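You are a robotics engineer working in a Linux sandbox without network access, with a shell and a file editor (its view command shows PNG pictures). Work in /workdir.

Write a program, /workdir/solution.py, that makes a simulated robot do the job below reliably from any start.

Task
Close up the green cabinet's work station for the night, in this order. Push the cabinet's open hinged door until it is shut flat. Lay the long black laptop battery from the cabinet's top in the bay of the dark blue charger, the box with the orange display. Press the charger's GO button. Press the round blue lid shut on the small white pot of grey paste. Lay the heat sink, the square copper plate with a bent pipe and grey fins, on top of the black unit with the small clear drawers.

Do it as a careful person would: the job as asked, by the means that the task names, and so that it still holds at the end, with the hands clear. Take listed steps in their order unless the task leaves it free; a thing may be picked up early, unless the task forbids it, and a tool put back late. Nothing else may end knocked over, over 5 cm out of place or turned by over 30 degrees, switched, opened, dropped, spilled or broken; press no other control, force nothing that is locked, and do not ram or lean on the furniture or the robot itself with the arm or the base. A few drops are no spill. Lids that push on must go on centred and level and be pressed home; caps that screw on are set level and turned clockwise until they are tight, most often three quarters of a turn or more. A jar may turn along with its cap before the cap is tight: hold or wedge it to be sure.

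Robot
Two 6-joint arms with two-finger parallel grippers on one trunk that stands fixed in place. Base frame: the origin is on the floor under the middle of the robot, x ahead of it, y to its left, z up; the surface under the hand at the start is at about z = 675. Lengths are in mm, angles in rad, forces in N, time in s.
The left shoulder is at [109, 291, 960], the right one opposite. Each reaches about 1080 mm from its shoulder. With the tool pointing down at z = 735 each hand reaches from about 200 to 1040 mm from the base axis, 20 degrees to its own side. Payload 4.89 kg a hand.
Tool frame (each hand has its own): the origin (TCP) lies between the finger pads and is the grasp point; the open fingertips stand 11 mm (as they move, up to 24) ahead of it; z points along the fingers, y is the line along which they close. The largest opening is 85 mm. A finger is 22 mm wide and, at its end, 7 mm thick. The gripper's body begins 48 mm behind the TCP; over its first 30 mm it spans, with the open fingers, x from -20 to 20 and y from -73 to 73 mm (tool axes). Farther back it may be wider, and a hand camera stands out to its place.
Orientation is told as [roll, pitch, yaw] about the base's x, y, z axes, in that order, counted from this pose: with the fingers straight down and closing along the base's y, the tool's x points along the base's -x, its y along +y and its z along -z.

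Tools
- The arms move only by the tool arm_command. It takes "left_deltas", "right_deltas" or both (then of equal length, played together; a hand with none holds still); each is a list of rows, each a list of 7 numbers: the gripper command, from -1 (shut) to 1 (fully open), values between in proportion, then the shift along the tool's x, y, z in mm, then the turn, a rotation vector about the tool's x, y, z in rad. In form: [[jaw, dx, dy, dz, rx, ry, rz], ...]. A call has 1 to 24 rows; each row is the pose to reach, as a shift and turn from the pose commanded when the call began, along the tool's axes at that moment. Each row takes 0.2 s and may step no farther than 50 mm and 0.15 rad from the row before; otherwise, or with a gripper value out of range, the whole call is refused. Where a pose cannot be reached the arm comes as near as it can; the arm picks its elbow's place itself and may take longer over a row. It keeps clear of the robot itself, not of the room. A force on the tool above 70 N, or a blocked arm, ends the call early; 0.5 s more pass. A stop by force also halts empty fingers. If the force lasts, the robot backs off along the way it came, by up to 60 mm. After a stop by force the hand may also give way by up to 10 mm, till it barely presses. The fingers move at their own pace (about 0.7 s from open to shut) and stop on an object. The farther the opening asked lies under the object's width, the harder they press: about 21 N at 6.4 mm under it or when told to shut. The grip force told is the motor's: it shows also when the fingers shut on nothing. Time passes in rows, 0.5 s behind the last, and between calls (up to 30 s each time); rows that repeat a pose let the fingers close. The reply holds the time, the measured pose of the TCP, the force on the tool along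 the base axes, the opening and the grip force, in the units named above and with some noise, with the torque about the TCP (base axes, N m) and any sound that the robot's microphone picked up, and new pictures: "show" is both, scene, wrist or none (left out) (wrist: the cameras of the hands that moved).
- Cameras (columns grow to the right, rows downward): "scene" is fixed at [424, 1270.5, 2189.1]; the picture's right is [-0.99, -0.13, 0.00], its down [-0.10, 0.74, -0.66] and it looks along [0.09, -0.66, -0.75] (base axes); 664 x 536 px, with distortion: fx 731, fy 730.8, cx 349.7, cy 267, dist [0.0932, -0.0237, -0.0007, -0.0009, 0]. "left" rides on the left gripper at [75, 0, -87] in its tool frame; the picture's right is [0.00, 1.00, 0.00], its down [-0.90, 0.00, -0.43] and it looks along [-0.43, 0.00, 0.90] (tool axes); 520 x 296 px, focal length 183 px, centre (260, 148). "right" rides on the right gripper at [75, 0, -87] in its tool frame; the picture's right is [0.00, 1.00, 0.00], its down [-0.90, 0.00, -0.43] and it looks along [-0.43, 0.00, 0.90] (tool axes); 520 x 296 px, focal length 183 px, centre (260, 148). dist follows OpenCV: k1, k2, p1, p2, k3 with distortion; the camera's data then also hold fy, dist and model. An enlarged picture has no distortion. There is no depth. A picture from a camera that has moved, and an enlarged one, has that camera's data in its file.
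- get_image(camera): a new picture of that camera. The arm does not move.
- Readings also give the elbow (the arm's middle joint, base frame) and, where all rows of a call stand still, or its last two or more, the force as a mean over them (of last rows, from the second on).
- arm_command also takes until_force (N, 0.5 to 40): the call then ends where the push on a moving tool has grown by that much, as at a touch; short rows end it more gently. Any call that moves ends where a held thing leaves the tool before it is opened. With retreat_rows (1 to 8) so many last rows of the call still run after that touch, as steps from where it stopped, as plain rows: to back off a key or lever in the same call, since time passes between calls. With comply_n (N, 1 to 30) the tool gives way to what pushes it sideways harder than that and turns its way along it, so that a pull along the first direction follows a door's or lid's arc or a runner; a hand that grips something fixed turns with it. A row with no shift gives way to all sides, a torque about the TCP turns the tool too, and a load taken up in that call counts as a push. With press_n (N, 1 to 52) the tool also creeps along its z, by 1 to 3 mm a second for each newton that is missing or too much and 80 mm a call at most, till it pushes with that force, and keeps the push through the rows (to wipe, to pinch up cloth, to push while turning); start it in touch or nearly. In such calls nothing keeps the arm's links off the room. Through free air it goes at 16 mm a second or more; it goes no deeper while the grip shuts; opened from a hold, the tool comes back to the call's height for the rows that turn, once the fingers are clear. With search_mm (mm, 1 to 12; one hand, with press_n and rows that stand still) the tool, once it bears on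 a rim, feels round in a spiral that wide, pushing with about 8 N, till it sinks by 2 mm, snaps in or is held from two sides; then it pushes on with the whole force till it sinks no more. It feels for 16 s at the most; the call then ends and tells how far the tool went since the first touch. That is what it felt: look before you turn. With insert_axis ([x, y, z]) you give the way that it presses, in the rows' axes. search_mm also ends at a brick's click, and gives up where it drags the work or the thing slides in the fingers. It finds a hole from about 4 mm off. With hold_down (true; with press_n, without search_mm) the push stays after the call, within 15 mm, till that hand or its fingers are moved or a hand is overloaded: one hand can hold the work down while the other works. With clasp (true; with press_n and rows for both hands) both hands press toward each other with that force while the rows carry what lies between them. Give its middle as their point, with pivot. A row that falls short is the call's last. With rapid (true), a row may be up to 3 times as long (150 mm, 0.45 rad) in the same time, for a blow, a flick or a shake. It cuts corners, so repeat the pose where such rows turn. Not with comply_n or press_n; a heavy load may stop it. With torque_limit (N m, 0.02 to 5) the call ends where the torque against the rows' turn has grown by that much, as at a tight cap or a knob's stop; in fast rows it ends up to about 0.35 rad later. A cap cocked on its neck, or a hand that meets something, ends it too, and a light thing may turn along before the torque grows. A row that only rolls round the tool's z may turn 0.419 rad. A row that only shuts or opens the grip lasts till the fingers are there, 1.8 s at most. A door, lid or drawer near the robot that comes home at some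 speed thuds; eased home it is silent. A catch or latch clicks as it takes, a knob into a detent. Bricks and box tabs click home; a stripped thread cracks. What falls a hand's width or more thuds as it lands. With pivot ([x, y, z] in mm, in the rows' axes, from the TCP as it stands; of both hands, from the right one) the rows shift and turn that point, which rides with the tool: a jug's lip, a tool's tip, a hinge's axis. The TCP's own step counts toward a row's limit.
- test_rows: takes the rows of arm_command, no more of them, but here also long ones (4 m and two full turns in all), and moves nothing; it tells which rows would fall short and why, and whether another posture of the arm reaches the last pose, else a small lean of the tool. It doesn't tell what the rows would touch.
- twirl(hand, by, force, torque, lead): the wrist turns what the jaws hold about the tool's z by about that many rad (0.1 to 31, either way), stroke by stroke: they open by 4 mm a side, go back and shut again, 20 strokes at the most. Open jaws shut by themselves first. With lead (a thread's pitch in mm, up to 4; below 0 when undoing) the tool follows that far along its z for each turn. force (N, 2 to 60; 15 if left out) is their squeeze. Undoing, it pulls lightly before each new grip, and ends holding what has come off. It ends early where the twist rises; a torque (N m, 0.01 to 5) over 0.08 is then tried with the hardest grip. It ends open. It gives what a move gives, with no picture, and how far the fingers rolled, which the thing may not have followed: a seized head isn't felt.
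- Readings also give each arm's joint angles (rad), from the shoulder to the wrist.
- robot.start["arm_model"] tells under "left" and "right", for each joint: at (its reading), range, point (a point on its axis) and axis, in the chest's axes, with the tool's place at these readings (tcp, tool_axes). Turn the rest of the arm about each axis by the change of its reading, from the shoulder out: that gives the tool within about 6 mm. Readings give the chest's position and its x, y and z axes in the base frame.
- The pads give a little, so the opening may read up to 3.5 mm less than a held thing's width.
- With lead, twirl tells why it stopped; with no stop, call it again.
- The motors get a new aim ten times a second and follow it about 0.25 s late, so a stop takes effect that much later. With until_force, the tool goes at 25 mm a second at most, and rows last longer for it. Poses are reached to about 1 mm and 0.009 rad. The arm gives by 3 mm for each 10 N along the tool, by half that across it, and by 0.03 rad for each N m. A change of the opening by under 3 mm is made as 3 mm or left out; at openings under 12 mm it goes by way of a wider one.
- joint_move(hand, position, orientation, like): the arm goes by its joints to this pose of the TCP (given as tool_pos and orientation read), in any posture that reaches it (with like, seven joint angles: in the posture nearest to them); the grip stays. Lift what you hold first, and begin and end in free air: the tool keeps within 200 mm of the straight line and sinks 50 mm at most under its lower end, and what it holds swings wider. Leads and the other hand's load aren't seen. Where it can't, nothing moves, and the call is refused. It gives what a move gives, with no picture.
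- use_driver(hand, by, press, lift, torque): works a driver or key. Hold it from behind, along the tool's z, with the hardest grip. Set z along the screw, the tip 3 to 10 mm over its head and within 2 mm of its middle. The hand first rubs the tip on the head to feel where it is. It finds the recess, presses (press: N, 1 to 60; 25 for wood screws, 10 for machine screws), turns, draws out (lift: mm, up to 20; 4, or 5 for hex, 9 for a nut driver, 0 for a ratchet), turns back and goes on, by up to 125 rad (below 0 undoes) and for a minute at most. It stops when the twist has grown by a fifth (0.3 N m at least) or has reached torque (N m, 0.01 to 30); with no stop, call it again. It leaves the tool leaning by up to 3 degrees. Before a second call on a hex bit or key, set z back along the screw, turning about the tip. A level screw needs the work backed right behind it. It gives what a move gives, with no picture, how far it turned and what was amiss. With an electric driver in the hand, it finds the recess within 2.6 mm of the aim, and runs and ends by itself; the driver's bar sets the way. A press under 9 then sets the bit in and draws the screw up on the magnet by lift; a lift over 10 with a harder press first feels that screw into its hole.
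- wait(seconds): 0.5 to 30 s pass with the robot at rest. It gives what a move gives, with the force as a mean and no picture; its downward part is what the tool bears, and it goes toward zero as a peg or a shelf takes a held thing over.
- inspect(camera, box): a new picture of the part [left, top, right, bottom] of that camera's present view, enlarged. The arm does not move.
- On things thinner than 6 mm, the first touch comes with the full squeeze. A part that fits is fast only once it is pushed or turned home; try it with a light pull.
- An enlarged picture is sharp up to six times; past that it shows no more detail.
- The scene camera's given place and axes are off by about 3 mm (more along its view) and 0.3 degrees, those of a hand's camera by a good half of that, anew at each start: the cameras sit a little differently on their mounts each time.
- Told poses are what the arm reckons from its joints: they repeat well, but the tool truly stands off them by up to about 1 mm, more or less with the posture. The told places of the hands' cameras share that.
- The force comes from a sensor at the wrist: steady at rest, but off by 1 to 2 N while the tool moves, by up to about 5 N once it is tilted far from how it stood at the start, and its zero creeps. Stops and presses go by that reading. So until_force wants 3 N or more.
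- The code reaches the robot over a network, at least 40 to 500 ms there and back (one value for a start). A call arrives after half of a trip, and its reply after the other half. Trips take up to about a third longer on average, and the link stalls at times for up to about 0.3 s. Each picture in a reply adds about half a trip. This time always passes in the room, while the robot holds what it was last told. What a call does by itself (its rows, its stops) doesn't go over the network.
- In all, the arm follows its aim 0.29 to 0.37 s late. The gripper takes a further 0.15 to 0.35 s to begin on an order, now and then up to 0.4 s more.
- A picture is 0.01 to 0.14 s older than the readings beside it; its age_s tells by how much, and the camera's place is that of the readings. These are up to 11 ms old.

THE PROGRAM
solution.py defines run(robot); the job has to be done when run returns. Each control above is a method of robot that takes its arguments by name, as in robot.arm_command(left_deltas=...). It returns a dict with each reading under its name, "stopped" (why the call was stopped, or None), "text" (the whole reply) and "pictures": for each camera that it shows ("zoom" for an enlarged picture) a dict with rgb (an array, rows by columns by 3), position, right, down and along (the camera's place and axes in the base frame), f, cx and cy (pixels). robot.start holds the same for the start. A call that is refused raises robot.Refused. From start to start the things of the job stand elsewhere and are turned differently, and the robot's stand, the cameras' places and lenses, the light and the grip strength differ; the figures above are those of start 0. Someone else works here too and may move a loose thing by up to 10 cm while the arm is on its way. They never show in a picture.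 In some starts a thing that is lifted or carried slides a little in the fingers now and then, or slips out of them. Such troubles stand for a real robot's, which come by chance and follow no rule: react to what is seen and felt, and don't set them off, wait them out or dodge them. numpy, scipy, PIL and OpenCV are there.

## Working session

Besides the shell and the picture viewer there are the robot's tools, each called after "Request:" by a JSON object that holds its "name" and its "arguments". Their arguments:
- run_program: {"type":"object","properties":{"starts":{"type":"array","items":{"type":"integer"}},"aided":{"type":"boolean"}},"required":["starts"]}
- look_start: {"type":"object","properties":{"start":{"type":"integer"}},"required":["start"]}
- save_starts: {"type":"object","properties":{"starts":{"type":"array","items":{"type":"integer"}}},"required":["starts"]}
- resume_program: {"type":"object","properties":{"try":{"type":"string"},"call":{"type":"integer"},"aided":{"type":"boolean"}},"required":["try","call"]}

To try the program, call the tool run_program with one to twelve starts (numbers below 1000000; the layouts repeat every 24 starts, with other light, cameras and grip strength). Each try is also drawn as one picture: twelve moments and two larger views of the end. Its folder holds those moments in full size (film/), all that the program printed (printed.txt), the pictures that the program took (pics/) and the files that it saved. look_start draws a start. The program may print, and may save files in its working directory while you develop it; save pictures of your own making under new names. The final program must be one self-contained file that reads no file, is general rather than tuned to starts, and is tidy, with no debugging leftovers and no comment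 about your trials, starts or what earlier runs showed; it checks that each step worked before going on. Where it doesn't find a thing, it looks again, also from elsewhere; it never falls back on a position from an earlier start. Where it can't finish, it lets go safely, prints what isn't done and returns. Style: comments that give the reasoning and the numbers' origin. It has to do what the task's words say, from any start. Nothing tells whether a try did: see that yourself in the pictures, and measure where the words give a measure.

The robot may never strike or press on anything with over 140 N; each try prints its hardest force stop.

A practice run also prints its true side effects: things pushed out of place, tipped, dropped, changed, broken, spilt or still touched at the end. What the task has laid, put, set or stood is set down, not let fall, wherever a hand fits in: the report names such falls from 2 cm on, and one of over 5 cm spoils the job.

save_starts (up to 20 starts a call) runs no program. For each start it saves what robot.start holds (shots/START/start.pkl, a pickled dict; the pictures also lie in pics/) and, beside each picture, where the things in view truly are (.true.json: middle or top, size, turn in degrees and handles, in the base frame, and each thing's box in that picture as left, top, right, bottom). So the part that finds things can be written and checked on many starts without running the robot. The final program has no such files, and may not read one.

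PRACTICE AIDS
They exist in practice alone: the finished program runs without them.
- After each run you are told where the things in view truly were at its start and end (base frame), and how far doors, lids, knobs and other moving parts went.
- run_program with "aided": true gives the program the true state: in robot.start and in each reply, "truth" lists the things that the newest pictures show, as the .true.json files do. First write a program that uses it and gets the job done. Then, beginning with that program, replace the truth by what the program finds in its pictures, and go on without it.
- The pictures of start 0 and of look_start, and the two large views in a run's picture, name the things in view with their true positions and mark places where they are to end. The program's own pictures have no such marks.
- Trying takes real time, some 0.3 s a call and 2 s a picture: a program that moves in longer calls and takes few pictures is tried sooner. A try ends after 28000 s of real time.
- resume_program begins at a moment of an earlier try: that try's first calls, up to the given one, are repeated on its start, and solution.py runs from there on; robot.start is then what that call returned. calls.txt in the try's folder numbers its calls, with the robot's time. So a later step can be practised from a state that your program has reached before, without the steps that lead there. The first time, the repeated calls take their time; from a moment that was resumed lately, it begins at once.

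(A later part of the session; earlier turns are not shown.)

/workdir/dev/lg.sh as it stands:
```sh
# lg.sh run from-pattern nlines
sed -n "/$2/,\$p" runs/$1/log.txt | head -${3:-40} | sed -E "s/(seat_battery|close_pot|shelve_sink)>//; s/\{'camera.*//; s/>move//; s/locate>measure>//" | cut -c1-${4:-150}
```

```bash
cd /workdir && sed -n 800,1150p dev/main.py; cat dev/wrap.py
```

```text
            if self.measure(thing):
                return
        raise Trouble(f"the {thing.name} isn't where it was")

    # -------- taking and putting

    def clutter(self, thing, grasp):
        """The share of the fingertips' way in that isn't bare top: the cord or the spreader may lie there."""
        p = compose(self.at[thing], grasp.pose)
        ys = np.arange(grasp.width / 2 + 2, grasp.opening / 2 + 10)
        way = to_base(p, [[(x, y, -tip(grasp.width)) for y in (*ys, *-ys)] for x in range(-14, 15, 2)])
        if way[..., 2].min() > TOP + 7:
            return 0.0
        way[..., 2] = TOP + 3
        return np.nan_to_num(1 - self.picture.without(self.at[thing], thing.parts).share("green", way)).mean()

    def best_grasp(self, thing, grasps, chosen):
        """The cheapest grasp that has room. The one chosen before is kept unless another is clearly better."""
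        def cost(grasp):
            turn = abs(compose(self.at[thing], grasp.pose)[5])
            return grasp.cost + turn / 2 + 60 * self.clutter(thing, grasp) - 3 * (grasp is chosen)

        return next((grasp for grasp in sorted(grasps, key=cost) if self.room.can_grasp(
            self.left, thing, self.at[thing], grasp, MARGIN - 2.5 * (grasp is chosen))), None)

    def drag(self, thing, hold, way):
        """Slide a thing along the way with the fingertips on its top."""
        hand = self.left
        poses = [compose(p, hold.pose) for p in way]
        above = poses[0] + pose(z=7)
        self.travel(backed(above, 70), hold.opening)
        hand.move(backed(above, 30))
        if not hand.feel(above, 4) and not hand.feel(poses[0] - pose(z=7), 4):
            raise Trouble(f"the {thing.name} wasn't under the fingertips")
        sunk = pose(z=hand.pose[2] - poses[0][2])
        # At 13 N the fingertips hold better on the thing than the thing does on the bare top.
        hand.press(13, [p + sunk for p in poses[1:]])
        above = poses[-1] + sunk + pose(z=10)
        hand.move(above, backed(above, 60))
        self.at[thing] = way[-1]

    def pull(self, hold, way):
        """Draw the load along the way by its end, raised just enough to ride over the cord, and let go."""
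        hand = self.left
        poses = [compose(p, hold.pose) for p in way]
        hand.move(*(p + pose(z=9) for p in poses))
        hand.feel(poses[-1], 4)
        self.release()

    def close_on(self, thing, grasp):
        hand = self.left
        goal = compose(self.at[thing], grasp.pose)
        hand.opening = grasp.opening
        hand.move(backed(goal, 80), backed(goal, 30))
        if hand.feel(goal, 5) and hand.pose[2] > goal[2] + 4:
            raise Trouble(f"the fingers met something beside the {thing.name}")
        hand.grip(0)
        # The pads give by up to 3.5 mm.
        if not grasp.width - 4 < hand.width < grasp.width + 3.5:
            hand.grip(grasp.opening)
            raise Trouble(f"the fingers didn't close on the {thing.name}")
        self.origin = hand.pose
        held = compose(inverse(hand.pose), self.at.pop(thing))
        held[1] -= to_base(held, grasp.pose[:3])[1]         # the fingers centre what they take
        hand.load = thing, held

    def take(self, thing, grasps, goals, onto, ends=[], holds=[]):
        """Pick the thing up in a way that also lets it be put at one of the goals.

        Where the gripper has no room for that, the thing is first pulled by one of its ends or dragged.
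        """
        hand, room = self.left, self.room
        grasps = [g for g in grasps if room.placing(hand, thing, inverse(g.pose), g.width, goals, onto)]
        chosen = None
        for _ in range(12):
            grasp, way = self.best_grasp(thing, grasps, chosen), None
            if grasp is None:
                by_cost = sorted(ends, key=lambda end: end.cost - 3 * (end is chosen))
                grasp, way = room.pull_plan(hand, thing, grasps, by_cost) or (None, None)
            if grasp is None:
                plan = room.drag_plan(hand, thing, grasps + ends, holds)
                if plan is None:
                    raise Trouble(f"the {thing.name} can't be reached where it lies")
                self.drag(thing, *plan)
                self.locate(thing)
                continue
            chosen = grasp
            hover = backed(compose(self.at[thing], grasp.pose), 80)
            off = np.abs(compose(inverse(hover), hand.pose))
            if off[:3].max() > 12 or off[3:].max() > 0.15:
                # The last look is from just above it: someone may have moved it meanwhile.
                self.travel(hover, grasp.opening)
                if not self.measure(thing):
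                    raise Trouble(f"the {thing.name} isn't where it was")
                continue
            self.close_on(thing, grasp)
            if way is None:
                return
            self.pull(grasp, way)
            self.locate(thing)
        raise Trouble(f"no grasp on the {thing.name}")

    def carry(self, goals, onto):
        """Bring the load to the place from which its goal is looked at, as low as the way allows."""
        hand = self.left
        thing, held = hand.load
        width, load, hand.load = hand.width, hand.load, None
        plan = self.room.placing(hand, thing, held, width, goals, onto)
        hand.load = load
        if plan is None:
            raise Trouble(f"no room to put the {thing.name} down")
        goal, standoff = plan
        if hand.pose[2] < standoff[2] - 3:
            hand.move(hand.pose + pose(z=min(standoff[2] - hand.pose[2], 35)))
        self.travel(standoff)
        return goal

    def align(self, goal, onto):
        """Measure load and support in one picture, and give the goal anew.

        That way the camera's own error drops out, and a slide in the fingers is made up for.
        """
        hand = self.left
        thing, held = hand.load
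        seat = compose(inverse(self.at[onto]), goal.pose)
        guess = compose(hand.pose, held)
        near = np.vstack([to_base(guess, thing.points), to_base(self.at[onto], onto.points)])
        picture = hand.look(near[to_local(hand.pose, near)[:, 0] < 25])
        found = fit(thing, [picture], guess, 8, slack=(4, 0.02, 0.06))
        if found is None:
            raise Trouble(f"the {thing.name} lies askew in the fingers")
        support = fit(onto, [picture.without(found, thing.parts)], self.at[onto], 8, slack=(2, 0.003, 0.003))
        if support is None:
            raise Trouble(f"the {onto.name} isn't where it was")
        hand.load = thing, compose(inverse(hand.pose), found)
        self.at[onto] = support
        return compose(support, seat)

    def release(self):
        hand = self.left
        thing, held = hand.load
        p, hand.load = compose(hand.pose, held), None
        self.at[thing] = pose(*p[:2], self.room.footing(thing, p), yaw=p[5])
        hand.grip(min(hand.width + 12, OPEN))
        hand.move(hand.pose + pose(z=45))

    def touch(self, point, force, depth):
        """Feel straight down for a surface with the shut fingertips. Gives its height, or None."""
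        hand = self.left
        spots = (pinch(point, self.at[CABINET][5] + rad(heading), rad(lean), 0) for lean in (0, 15, 30)
                 for heading in sorted(range(-90, 91, 30), key=lambda h: abs(rad(h) - hand.pose[5])))
        spot = next((p for p in spots if self.room.is_free(hand, [p + pose(z=18), p + pose(z=45)], 0)), None)
        if spot is None:
            raise Trouble("no room for the fingertips")
        self.travel(spot + pose(z=45), 0)
        hand.move(spot + pose(z=18))
        touched = hand.feel(spot - pose(z=depth), force)
        return point[2] + hand.pose[2] - spot[2] if touched else None

    def recover(self):
        """Set a load down where it came from, and get the fingers clear."""
        hand = self.left
        if hand.load:
            try:
                hand.move(hand.pose + pose(z=15))
                self.travel(self.origin + pose(z=35))
                hand.feel(self.origin - pose(z=12), 4)
                self.release()
            except Trouble as trouble:
                print(trouble)
        for p in (backed(hand.pose, 50), hand.pose + pose(z=50)):
            if not hand.load and self.room.clearance(hand, p, hand.width) > MARGIN:
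                hand.move(p)
                break

    # -------- the steps

    def shut_door(self):
        cabinet, hand = self.at[CABINET], self.right
        angle = door_angle(self.door_view(), cabinet)
        # The left arm would have to fold too tightly here. The fingertips push 25 mm under the door's
        # top and 50 mm short of its handle, and lean so that nothing else meets the cabinet's edge.
        push = pinch((-11, -285, -27), 0, rad(15), 0)
        way = [compose(door_pose(cabinet, a), push) for a in np.linspace(angle + rad(6), -rad(3), 12)]
        if any(hand.links(p) is None for p in way):
            raise Trouble("the door is out of reach")
        self.travel(self.left.pose + pose(170, 120, 20))
        rest = pose(400, -330, 1100)    # before its own shoulder, out of the left arm's way
        hand.opening = 0
        hand.move(way[0] + pose(y=-150, z=300), way[0] + pose(z=130), way[0])
        try:
            # The catch takes at a few newtons; 12 N is home without leaning on the cabinet.
            home = hand.move(*way[1:], step=10, until_force=12)
        finally:
            back = hand.pose - pose(*axes(cabinet)[:, 0] * 60)
            hand.move(back, back + pose(z=200), rest)
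        if not home or door_angle(self.door_view(), cabinet) > 0:
            raise Trouble("the door still stands open")

    def slide_home(self, direction, length):
        """Move the battery along the bay, just off the rim, till its low end meets the wall, and let go."""
        hand = self.left
        hand.move(hand.pose + pose(z=1))
        hand.feel(hand.aim + pose(*direction * length), 3)
        self.release()

    def lower_battery(self):
        """The bay is only 4 mm longer than the battery. So that goes in with its far end first, 8 mm short."""
        hand = self.left
        # Seen from 35 mm short of the bay, the ends of both battery and charger are in view.
        goals = [Goal(compose(self.at[CHARGER], BAY), (-35, 0, BAY_DEPTH + 14))]
        self.take(BATTERY, BATTERY_GRASPS, goals, CHARGER, BATTERY_ENDS, BATTERY_HOLDS)
        ahead = math.copysign(1, math.cos(hand.load[1][5]))
        for _ in range(3):
            bay = self.align(self.carry(goals, CHARGER), CHARGER)
            dipped = hand.bringing(compose(bay, pose(-8 * ahead, pitch=rad(4) * ahead)))
            above = dipped + pose(z=BAY_DEPTH + 13)
            hand.move(above)
            hand.feel(dipped, 4)
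            # With the battery between the bay's walls, it is the fingertips that meet the rim.
            if to_base(hand.pose, gripper_points(hand.width))[:, 2].min() < TOP + CHARGER.height + 3.5:
                self.slide_home(axes(bay)[:, 0] * ahead, 20)
                return
            hand.move(above)
        raise Trouble("the battery doesn't go into the bay")

    def settle_battery(self, off):
        """Draw a battery that lies part way in onto the bay's middle line, by closing the fingers there."""
        hand = self.left
        bay = compose(self.at[CHARGER], BAY)
        grasp = pinch(to_base(bay, (off[0], 0, BAY_DEPTH + 1.5)), bay[5], 0, BATTERY_WIDTH)
        self.travel(grasp + pose(z=50), OPEN)
        hand.move(grasp + pose(z=20))
        hand.feel(grasp, 4)
        hand.grip(0)
        hand.load = BATTERY, compose(inverse(hand.pose), compose(bay, pose(off[0], z=BAY_DEPTH / 2)))
        self.origin = hand.pose
        self.slide_home(axes(bay)[:, 0] * -np.sign(off[0]), abs(off[0]) + 4)

    def seat_battery(self):
        hand = self.left
        self.survey([CHARGER, BATTERY], [POT, LID, SINK])
        for _ in range(4):
            self.locate(CHARGER)
            if not self.measure(BATTERY, self.picture) or self.at[BATTERY][2] == TOP:
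                self.locate(BATTERY)
            bay = compose(self.at[CHARGER], BAY)
            off = compose(inverse(bay), self.at[BATTERY])
            if abs(off[0]) > 30 or abs(off[1]) > 14 or abs(math.sin(off[5])) > 0.08:
                self.lower_battery()
                continue
            # With an end or a side on the rim, its middle is 6 mm higher than on the floor.
            top = np.array([*bay[:2], TOP + BAY[2] + BATTERY.height])
            self.at[BATTERY] = bay
            height = self.touch(top, 6, 5)
            hand.move(hand.pose + pose(z=40))
            if height is not None and height < top[2] + 3:
                return
            self.settle_battery(off)
        raise Trouble("the battery doesn't lie flat in the bay")

    def press_go(self):
        hand = self.left
        if self.failures:
            self.survey([CHARGER])
            self.locate(CHARGER)
        # The button's 2 mm of travel take about 4 N.
        height = self.touch(to_base(self.at[CHARGER], BUTTON), 8 + 2 * self.failures, 6)
        clicked = hand.heard("click")
        hand.move(hand.pose + pose(z=40))
        if height is None or not clicked:
            raise Trouble("the GO button didn't click")

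    def close_pot(self):
        hand = self.left
        self.survey([POT, LID], [SINK])
        self.locate(POT)
        self.locate(LID)
        # Seen from 48 mm beyond the pot, the lid doesn't hide it.
        shut = self.at[POT] + pose(z=LID_SHUT - LID.height)
        goals = [Goal(shut + pose(yaw=rad(turn)), (48, 0, height)) for height in (17, 32)
                 for turn in sorted(range(-180, 180, 30), key=abs)]
        self.take(LID, LID_GRASPS, goals, POT)
        shut = self.align(self.carry(goals, POT), POT)
        seated = hand.bringing(shut)
        hand.move(seated + pose(z=17), seated + pose(z=11))
        hand.feel(seated, 4)
        # It snaps on at about 10 N, and would slide in the fingers from 18 N on.
        hand.press(14)
        snapped = hand.heard("snap")
        self.release()
        top = pose(*self.at[POT][:2], TOP + LID_SHUT)[:3]
        height = self.touch(top, 4, 5)
        if height is None or height > top[2] + 2.5:
            raise Trouble("the lid doesn't sit down on the pot")
        hand.press(25)
        snapped = snapped or hand.heard("snap")
        hand.move(hand.pose + pose(z=40))
        if not snapped:
            raise Trouble("the lid didn't snap")

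    def shelve_sink(self):
        hand, unit = self.left, self.at[UNIT]
        self.survey([SINK])
        self.locate(SINK)
        # Turns at which it leaves the most room on the narrow top, at the end that the arm reaches best.
        goals = []
        for turn, end in itertools.product(range(0, 360, 15), (25, 60)):
            corners = to_base(pose(yaw=rad(turn)), SINK.corners)
            low, high = corners.min(0), corners.max(0)
            there = pose(-(low[0] + high[0]) / 2, UNIT.corners[:, 1].max() - end - high[1], UNIT.height, yaw=rad(turn))
            goals.append((high[0] - low[0] - end / 3, Goal(compose(unit, there), (0, 0, 25))))
        goals = [goal for _, goal in sorted(goals, key=lambda g: g[0])]
        self.take(SINK, SINK_GRASPS, goals, UNIT, holds=SINK_HOLDS)
        goal = self.carry(goals, UNIT)
        if not hand.feel(hand.pose - pose(z=35), 4):
            raise Trouble("the unit's top wasn't under the heat sink")
        self.release()
        picture = hand.look()
        plate = to_base(goal.pose, [[(x, y, 5) for x in range(-40, 41, 4)] for y in range(-40, 41, 4)])
        if np.nanmean(picture.share("copper", plate)) < 0.1:
            raise Trouble("the heat sink doesn't lie on the unit")

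    def withdraw(self):
        self.overview(-195, 180, 0)


def run(robot):
    station = Station(robot)
    steps = [("find the cabinet", station.find_furniture), ("shut the door", station.shut_door),
             ("lay the battery in the charger", station.seat_battery), ("press GO", station.press_go),
             ("press the lid on the pot", station.close_pot), ("lay the heat sink on the unit", station.shelve_sink),
             ("withdraw", station.withdraw)]
    for k, (name, step) in enumerate(steps):
        for station.failures in range(8):
            try:
                step()
                break
            except Trouble as trouble:
                print(f"{name}: {trouble}")
                station.recover()
        else:
            print("Not done:", ", ".join(name for name, _ in steps[k:]))
            return
    print("All done.")


# ======== dev wrapper (not part of the final program)
import pickle as _pk, sys as _sys, time as _time, traceback as _tb, os as _os
_run = run
_LOG = open('log.txt', 'w')
def _f(p): return 'None' if p is None else '[' + ' '.join('%.1f' % v for v in np.r_[p[:3], np.degrees(p[3:])]) + ']'
def _log(*a): print(*a, file=_LOG, flush=True)
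class _Proxy:
    def __init__(s, r): s._r = r; s.start = r.start; s.Refused = r.Refused; s.n = 0; s.truth = {}
    def __getattr__(s, k):
        fn = getattr(s._r, k)
        def call(**kw):
            r = fn(**kw); s.n += 1
            fr = _sys._getframe(1); names = []
            while fr and fr.f_code.co_name not in ('run', '_run'):
                names.append(fr.f_code.co_name); fr = fr.f_back
            who = '>'.join(n for n in names[::-1] if n not in ('send', 'w', '<listcomp>'))
            h = 'right' if 'right_deltas' in kw else 'left'
            if k == 'arm_command':
                extra = [l for l in r['text'].split('\n') if not l.startswith(('stopped', 'left_', 'right_', 'chest', 'time', 'left joints', 'right joints', 'stops so'))]
                _log(s.n, '%.1f' % r['time'], who, len(kw[h + '_deltas']), _f(np.r_[r[h + '_tool_pos'], r[h + '_orientation']]), 'F', r[h + '_contact_force'], 'w', r[h + '_width'], r[h + '_gripper_force'], ('TOUCH' if 'as was asked' in r['stopped'] else r['stopped']) if r['stopped'] else '', *extra)
            else:
                _log(s.n, who, k, kw)
                for t in r.get('truth') or []: s.truth[t['name']] = t
                if r.get('pictures'):
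                    d = dict(list(r['pictures'].values())[0]); d['truth'] = r.get('truth')
                    hand = getattr(_Proxy, 'station').left; d['hand'] = hand.pose; d['width'] = hand.width; d['load'] = hand.load and (hand.load[0].name, hand.load[1])
                    d['at'] = {t.name: p for t, p in _Proxy.station.at.items()}
                    _pk.dump(d, open('p%03d.pkl' % s.n, 'wb'))
            return r
        return call
_NAMES = {'charger': 'battery charger', 'battery': 'high-capacity spare battery', 'pot': 'thermal paste pot', 'lid': 'paste pot lid', 'heat sink': 'copper heat sink'}
def _wrapv(fn):
    def w(thing, *a, **k):
        p = fn(thing, *a, **k)
        t = _Proxy.me.truth.get(_NAMES.get(thing.name)); e = ''
        if t and p is not None:
            mid = thing.middle if thing is not SINK else (28.5, 35, 5.5)
            e = 'err %s yaw %s tilt %s' % (np.round(to_base(p, mid) - t['centre'], 1), t.get('yaw'), t.get('tilt'))
        _log('     ', fn.__name__, thing.name, _f(p), e)
        return p
    return w
search, fit = _wrapv(search), _wrapv(fit)
_init = Station.__init__
def _i(self, robot): _Proxy.station = self; _init(self, robot)
Station.__init__ = _i
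_print = print
def print(*a, **k):
    _print(*a, **k)
    if 'file' not in k: _print('!!', *a, file=_LOG, flush=True)
def run(robot):
    _Proxy.me = _Proxy(robot); t = _time.process_time()
    _pk.dump(robot.start, open('start.pkl', 'wb'))
    _run(_Proxy.me)
    _log('cpu', _time.process_time() - t)
```

```bash
cd /workdir && cat runs/013_start3/printed.txt; sh dev/lg.sh 013_start3 "take>" 70 190
```

```text
lay the battery in the charger: the battery lies askew in the fingers
the battery slipped out of the fingers
lay the battery in the charger: the battery isn't in view
lay the battery in the charger: the battery isn't in view
lay the battery in the charger: the battery isn't in view
lay the battery in the charger: the battery isn't in view
lay the battery in the charger: the battery isn't in view
lay the battery in the charger: the battery isn't in view
lay the battery in the charger: the battery isn't in view
Not done: lay the battery in the charger, press GO, press the lid on the pot, lay the heat sink on the unit, withdraw
23 40.8 lower_battery>take>travel 24 [813.7 214.7 864.7 -0.4 -19.9 -90.1] F [0.0, -0.4, -0.6] w 63.2 0.0 
24 41.9 lower_battery>take>travel 2 [813.1 215.7 782.5 -0.4 -19.9 -90.1] F [0.1, -1.5, 0.1] w 63.2 0.1 
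25 lower_battery>take>measure>look inspect 
      search battery [815.1 89.2 675.0 0.0 0.0 88.4] err [ 2.1  2.2 -2.5] yaw -90.0 tilt 5
      search battery [815.1 89.2 675.0 0.0 0.0 88.4] err [ 2.1  2.2 -2.5] yaw -90.0 tilt 5
      fit battery [814.4 87.7 674.4 2.7 0.1 90.2] err [ 1.8  0.7 -3.1] yaw -90.0 tilt 5
26 44.1 lower_battery>take>close_on 3 [814.1 196.7 735.1 -0.4 -19.8 -89.6] F [-0.4, -0.4, 0.0] w 63.2 0.1 
27 46.5 lower_battery>take>close_on>feel 8 [814.0 186.9 707.1 -0.3 -19.9 -89.6] F [-0.6, -0.8, 0.0] w 63.2 0.1 
28 48.8 lower_battery>take>close_on>grip 3 [814.1 186.9 707.4 -0.3 -19.8 -89.6] F [-0.2, -0.6, -0.3] w 50.4 24.9 
29 51.5 lower_battery>take>pull 10 [814.0 276.7 717.3 0.1 -20.1 -89.8] F [-1.1, -4.5, 2.6] w 50.0 23.1 
30 52.7 lower_battery>take>pull>feel 3 [814.0 277.5 717.5 -0.1 -20.1 -89.7] F [-2.2, -0.4, 1.8] w 50.0 23.3 TOUCH
31 54.4 lower_battery>take>pull>release>grip 3 [813.4 276.8 716.5 0.0 -20.1 -89.7] F [-0.9, -0.3, -0.1] w 62.8 0.1 
32 55.5 lower_battery>take>pull>release 1 [813.2 275.9 761.2 0.0 -20.1 -89.7] F [-0.6, -0.3, 0.4] w 62.8 0.1 
33 60.7 lower_battery>take>locate>travel 22 [843.8 175.6 1028.4 0.2 5.2 -0.1] F [-0.5, -0.7, 0.0] w 62.8 0.1 
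34 62.4 lower_battery>take>locate>travel>grip 3 [844.0 175.7 1027.9 0.2 5.2 -0.1] F [-0.4, -0.6, -0.2] w 85.2 0.1 
35 lower_battery>take>look inspect 
      search battery [812.4 180.2 675.0 0.0 0.0 88.4] err [-1.6  5.2 -3.5] yaw -90.0 tilt 2
      search battery [812.4 180.2 675.0 0.0 0.0 88.4] err [-1.6  5.2 -3.5] yaw -90.0 tilt 2
      fit battery [813.0 178.3 674.0 2.9 0.3 90.1] err [-0.6  3.3 -4.5] yaw -90.0 tilt 2
36 67.8 lower_battery>take>travel 21 [812.9 207.4 779.9 -0.1 -10.0 -89.7] F [-0.3, -0.8, 0.2] w 66.4 0.1 
37 lower_battery>take>measure>look inspect 
      search battery [814.0 174.4 675.0 0.0 0.0 88.4] err [-0.  -0.6 -3.5] yaw -90.0 tilt 2
      search battery [814.0 174.4 675.0 0.0 0.0 88.4] err [-0.  -0.6 -3.5] yaw -90.0 tilt 2
      fit battery [815.1 174.9 673.9 -0.3 -1.0 90.5] err [ 1.1 -0.3 -4.6] yaw -90.0 tilt 2
38 69.5 lower_battery>take>close_on 3 [814.4 194.3 731.0 0.0 -9.9 -89.7] F [-0.3, 0.3, 0.4] w 66.4 0.1 
39 71.8 lower_battery>take>close_on>feel 8 [814.7 189.8 701.4 0.0 -9.9 -89.7] F [-0.9, 0.3, -0.4] w 66.4 0.0 
40 73.7 lower_battery>take>close_on>grip 3 [814.7 189.8 701.2 -0.1 -9.9 -89.6] F [0.0, 0.1, -0.5] w 50.0 24.5 
41 74.8 lower_battery>carry 2 [814.2 189.9 732.5 -0.2 -9.3 -89.5] F [-1.7, 1.8, -7.8] w 50.0 24.7 
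42 80.4 lower_battery>carry>travel 24 [661.0 120.2 745.6 -0.6 -9.2 50.5] F [0.0, -0.4, -3.5] w 50.0 25.3 
43 82.2 lower_battery>carry>travel 5 [654.6 101.9 745.8 -0.3 -10.4 89.8] F [2.9, 2.1, -1.5] w 50.0 24.4 
44 lower_battery>align>look inspect 
      fit battery None 
!! lay the battery in the charger: the battery lies askew in the fingers
45 83.4 recover 1 [654.3 101.8 760.2 -0.3 -10.4 89.9] F [-0.6, 0.5, -4.0] w 50.0 24.8 
46 88.0 recover>travel 24 [676.5 169.3 742.2 0.1 -10.1 -48.0] F [-0.5, -0.7, -3.5] w 51.2 24.0 stopped in row 19 (left hand): the held thing left the tool; the commanded pose is now the meas
!! the battery slipped out of the fingers
47 89.1 recover 2 [670.5 176.3 791.1 0.1 -10.1 -47.8] F [-0.7, -0.5, -3.2] w 51.2 24.4 
48 91.7 survey>overview>travel 9 [644.8 331.5 1057.0 0.1 0.1 0.5] F [0.0, 0.4, -3.6] w 50.8 24.0 
49 93.6 survey>overview>travel>grip 3 [644.8 331.4 1057.1 0.1 0.1 0.5] F [-0.5, -0.3, 0.2] w 85.2 0.1  heard: thud, thud, thud
50 survey>overview>look get_image 
      search charger [579.3 134.1 675.0 0.0 0.0 5.4] err [-0.7  3.1  0. ] yaw -84.0 tilt 0
      search battery None 
      search pot [803.3 305.5 675.0 0.0 0.0 0.4] err [-3.7  2.5  0. ] yaw -158.0 tilt 0
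      search lid [690.3 382.3 675.0 0.0 0.0 0.4] err [-2.7  1.3  0. ] yaw -96.0 tilt 0
      search heat sink [835.2 400.7 675.0 0.0 0.0 215.4] err [-39.8 -11.3   0.5] yaw -89.0 tilt 0
51 96.8 survey>overview>travel 5 [779.6 382.4 1057.1 0.1 0.2 0.4] F [-1.0, -0.2, 0.1] w 85.2 0.2 
52 survey>overview>look get_image 
      search battery None 
53 99.4 survey>overview>travel 7 [691.0 131.2 1057.2 0.3 0.1 0.5] F [0.3, 0.0, -0.5] w 85.2 0.1 
54 survey>overview>look get_image 
      search battery None 
55 102.4 survey>overview>travel 10 [751.6 431.2 1045.9 -0.1 9.9 -59.4] F [-0.4, 0.0, -0.4] w 85.2 0.1 
56 survey>overview>look get_image 
      search battery None 
!! lay the battery in the charger: the battery isn't in view
57 103.9 recover 2 [756.2 423.9 1095.4 0.1 10.0 -59.3] F [-0.3, -0.3, -0.9] w 85.2 0.1 
58 106.6 survey>overview>travel 10 [644.4 331.7 1057.0 0.2 0.0 0.5] F [0.2, -0.5, 0.2] w 85.2 0.1 
59 survey>overview>look get_image 
      search charger [579.3 136.6 675.0 0.0 0.0 5.4] err [-0.7  5.6  0. ] yaw -84.0 tilt 0
      search battery None 
      search pot [803.3 305.5 675.0 0.0 0.0 0.4] err [-3.7  2.5  0. ] yaw -158.0 tilt 0
      search lid [690.3 382.3 675.0 0.0 0.0 0.4] err [-2.7  1.3  0. ] yaw -96.0 tilt 0
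      search heat sink [835.2 400.7 675.0 0.0 0.0 215.4] err [-39.8 -11.3   0.5] yaw -89.0 tilt 0
60 109.9 survey>overview>travel 5 [779.5 382.3 1056.9 0.1 0.2 0.3] F [-1.0, -0.6, -0.6] w 85.2 0.1 
61 survey>overview>look get_image 
      search battery None 
62 112.5 survey>overview>travel 7 [690.4 131.3 1057.8 0.3 0.0 0.4] F [-0.5, -0.1, -0.2] w 85.2 0.1 
63 survey>overview>look get_image 
      search battery None 
64 115.5 survey>overview>travel 10 [751.2 431.2 1045.4 -0.1 10.1 -59.6] F [-0.3, 0.0, -0.4] w 85.2 0.1 
```

View /workdir/runs/013_start3/film.png

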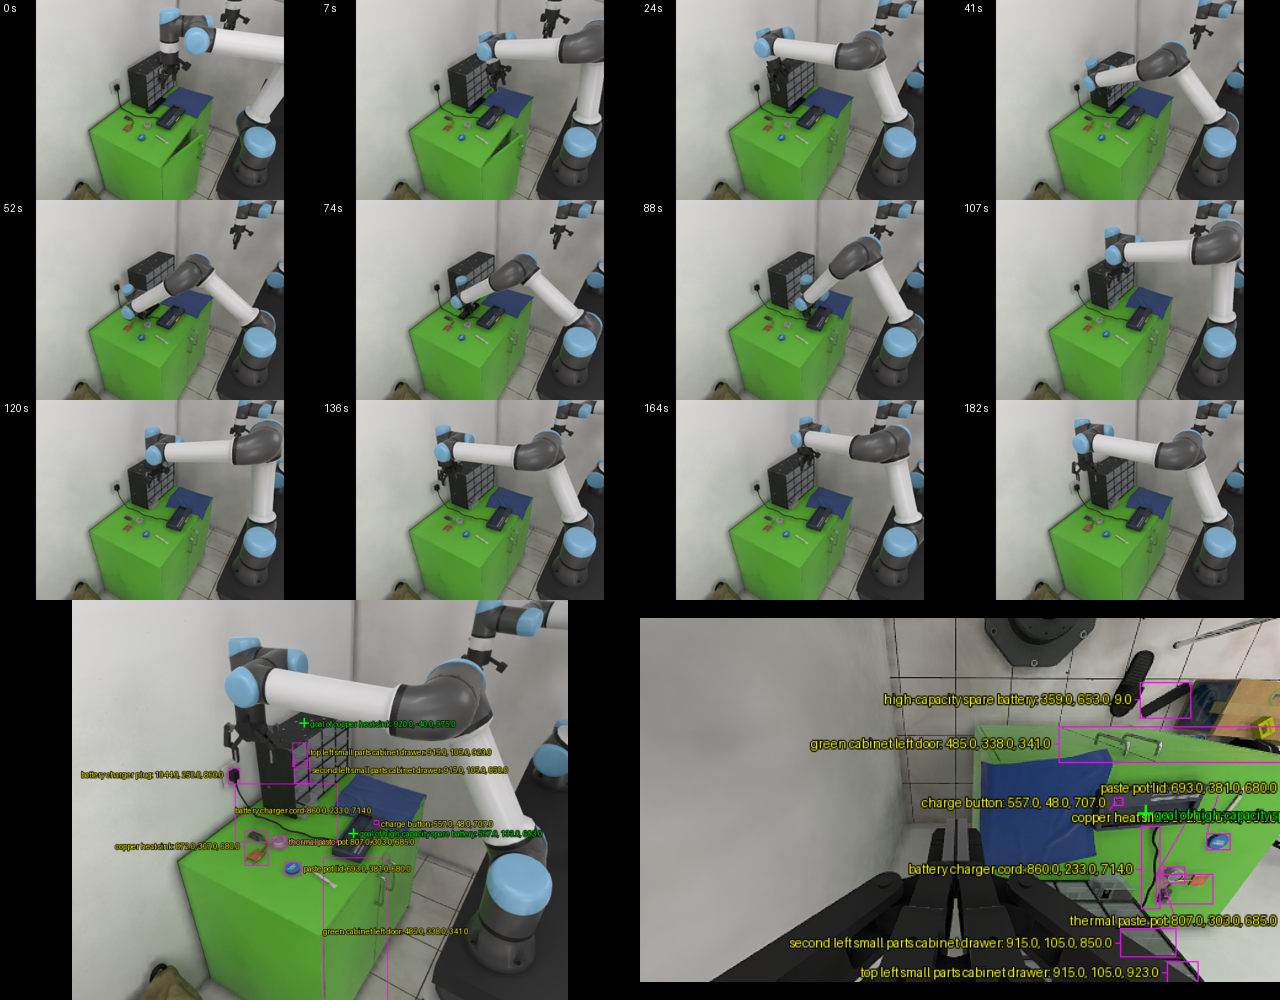

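```bash
cd /workdir && cat dev/show.py | head -50; python dev/show.py /tmp/a.png 2 1.2 runs/013_start3/p035.pkl runs/013_start3/p037.pkl runs/013_start3/p044.pkl runs/013_start3/p050.pkl; grep -n "^46 " runs/013_start3/log.txt | cut -c1-600; grep -n "left the tool" runs/*/log.txt | cut -c1-420
```

```text
import sys, pickle, cv2, numpy as np
sys.path.insert(0,'/workdir/dev')
import main as M
def draw(d, things, scale=2):
    pic = M.Picture(d)
    img = cv2.resize(d['rgb'], None, fx=scale, fy=scale, interpolation=cv2.INTER_CUBIC).copy()
    for parts, p, col in things:
        for part in parts:
            pts = M.to_base(p, part)
            n=len(pts)//2
            def line(a,b):
                l = np.linspace(a,b,12)
                if (pic.depth(l)<10).any(): l=l[pic.depth(l)>10]
                if len(l)<2: return
                px = (pic.project(l)+0.5)*scale-0.5
                cv2.polylines(img,[(np.clip(px,-5000,5000)*16).astype(np.int32)],False,col,1,cv2.LINE_AA,shift=4)
            for k in range(n):
                line(pts[k],pts[(k+1)%n]); line(pts[n+k],pts[n+(k+1)%n])
                if n<6: line(pts[k],pts[n+k])
    return img
TH={t.name:t for t in (M.CABINET,M.UNIT,M.CHARGER,M.BATTERY,M.POT,M.LID,M.SINK)}
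def mont(imgs, cols):
    h=max(i.shape[0] for i in imgs); w=max(i.shape[1] for i in imgs)
    rows=-(-len(imgs)//cols); out=np.zeros((rows*h,cols*w,3),np.uint8)
    for k,i in enumerate(imgs): out[k//cols*h:k//cols*h+i.shape[0],k%cols*w:k%cols*w+i.shape[1]]=i
    return out
if __name__=='__main__':
    # show.py out cols scale files...   (draws what the program believed before the picture)
    out,cols,scale=sys.argv[1],int(sys.argv[2]),float(sys.argv[3])
    imgs=[]
    for f in sys.argv[4:]:
        plain=f.endswith('!'); f=f.rstrip('!')
        d=pickle.load(open(f,'rb'))
        th=[] if plain else [(TH[n].parts,p,(255,0,255)) for n,p in d.get('at',{}).items()]
        if d.get('load') and not plain: th.append((TH[d['load'][0]].parts,M.compose(d['hand'],d['load'][1]),(255,255,0)))
        s=scale*520/d['rgb'].shape[1]
        im=draw(d,th,s); cv2.putText(im,f.split('/')[-2][:12]+'/'+f.split('/')[-1],(4,14),0,0.45,(255,255,255),1); imgs.append(im)
    cv2.imwrite(out,mont(imgs,cols)[...,::-1])
73:46 88.0 recover>travel>move 24 [676.5 169.3 742.2 0.1 -10.1 -48.0] F [-0.5, -0.7, -3.5] w 51.2 24.0 stopped in row 19 (left hand): the held thing left the tool; the commanded pose is now the measured one
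runs/010_start2/log.txt:40:27 42.0 seat_battery>take>drag>move 3 [773.6 244.6 754.4 0.9 -35.0 -24.2] F [-1.0, 0.6, 1.1] w 76.3 0.1 stopped in row 3 (left hand): the held thing left the tool; the commanded pose is now the measured one
runs/010_start2/log.txt:41:!! lay the battery in the charger: stopped in row 3 (left hand): the held thing left the tool; the commanded pose is now the measured one
runs/012_start0/log.txt:40:27 43.8 seat_battery>take>drag>move 3 [738.9 136.0 763.7 0.4 -20.0 -1.3] F [-0.1, 0.4, -0.3] w 76.8 0.0 stopped in row 3 (left hand): the held thing left the tool; the commanded pose is now the measured one
runs/012_start0/log.txt:51:36 58.3 seat_battery>take>drag>move 3 [752.1 146.0 751.7 -0.2 -20.3 5.6] F [0.3, -0.1, -0.3] w 76.4 0.1 stopped in row 3 (left hand): the held thing left the tool; the commanded pose is now the measured one
runs/012_start0/log.txt:66:47 76.3 seat_battery>carry>travel>move 7 [664.4 197.8 747.1 -0.1 -20.3 -89.9] F [0.0, 0.2, 0.1] w 24.8 2.0 stopped in row 7 (left hand): the held thing left the tool; the commanded pose is now the measured one
runs/012_start1/log.txt:40:27 45.2 seat_battery>take>drag>move 3 [739.8 3.8 754.6 1.0 -29.6 20.3] F [0.3, -0.8, -0.9] w 76.4 0.1 stopped in row 3 (left hand): the held thing left the tool; the commanded pose is now the measured one
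runs/012_start2/log.txt:40:27 47.3 seat_battery>take>drag>move 3 [753.2 230.4 760.8 0.0 -30.2 -13.8] F [-0.6, 0.6, 0.7] w 76.3 0.1 stopped in row 3 (left hand): the held thing left the tool; the commanded pose is now the measured one
runs/012_start2/log.txt:61:44 80.5 seat_battery>take>drag>move 3 [779.0 225.3 764.4 0.3 -19.6 -7.0] F [-0.2, 0.5, 0.5] w 76.9 0.0 stopped in row 3 (left hand): the held thing left the tool; the commanded pose is now the measured one
runs/012_start2/log.txt:72:53 97.6 seat_battery>take>drag>move 3 [753.8 230.6 760.7 0.1 -30.1 -14.2] F [-0.7, 1.0, 0.6] w 76.3 0.1 stopped in row 3 (left hand): the held thing left the tool; the commanded pose is now the measured one
runs/012_start2/log.txt:83:62 113.8 seat_battery>take>drag>move 3 [783.8 227.6 737.2 0.3 -20.1 -10.0] F [-0.7, 1.6, 0.4] w 76.3 0.0 stopped in row 2 (left hand): the held thing left the tool; the commanded pose is now the measured one
runs/012_start2/log.txt:94:71 131.2 seat_battery>take>drag>move 3 [778.3 227.5 767.6 -0.2 -20.1 -6.7] F [-0.7, 0.9, -0.1] w 76.3 0.1 stopped in row 3 (left hand): the held thing left the tool; the commanded pose is now the measured one
runs/012_start2/log.txt:105:80 147.9 seat_battery>take>drag>move 3 [756.4 229.7 761.0 0.1 -30.2 -13.5] F [-0.7, 0.9, 0.9] w 76.3 0.0 stopped in row 3 (left hand): the held thing left the tool; the commanded pose is now the measured one
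runs/012_start2/log.txt:134:97 183.8 seat_battery>take>drag>move 3 [775.6 225.4 763.3 -0.1 -20.1 -9.0] F [0.1, 0.9, 0.4] w 77.5 0.1 stopped in row 3 (left hand): the held thing left the tool; the commanded pose is now the measured one
runs/012_start2/log.txt:147:108 208.9 seat_battery>take>drag>move 3 [776.8 227.1 768.5 0.1 -20.1 -7.8] F [-0.6, 1.2, 0.9] w 76.9 0.1 stopped in row 3 (left hand): the held thing left the tool; the commanded pose is now the measured one
runs/012_start2/log.txt:160:119 233.8 seat_battery>take>drag>move 3 [777.4 245.0 760.3 0.0 -30.0 -14.2] F [-0.7, 0.8, 0.7] w 76.3 0.0 stopped in row 3 (left hand): the held thing left the tool; the commanded pose is now the measured one
runs/012_start2/log.txt:171:128 251.5 seat_battery>take>drag>move 3 [757.5 234.8 760.8 0.0 -30.4 -16.6] F [-1.3, 0.8, 1.0] w 76.3 0.2 stopped in row 3 (left hand): the held thing left the tool; the commanded pose is now the measured one
runs/012_start2/log.txt:184:139 276.4 seat_battery>take>drag>move 3 [778.9 232.0 758.1 0.6 -19.7 -13.1] F [-0.9, 0.5, 0.4] w 76.3 0.1 stopped in row 3 (left hand): the held thing left the tool; the commanded pose is now the measured one
runs/012_start2/log.txt:197:150 300.8 seat_battery>take>drag>move 3 [780.5 229.6 764.1 -0.1 -20.1 -10.6] F [-0.9, 0.7, 0.8] w 76.3 0.0 stopped in row 3 (left hand): the held thing left the tool; the commanded pose is now the measured one
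runs/013_start3/log.txt:73:46 88.0 recover>travel>move 24 [676.5 169.3 742.2 0.1 -10.1 -48.0] F [-0.5, -0.7, -3.5] w 51.2 24.0 stopped in row 19 (left hand): the held thing left the tool; the commanded pose is now the measured one
```

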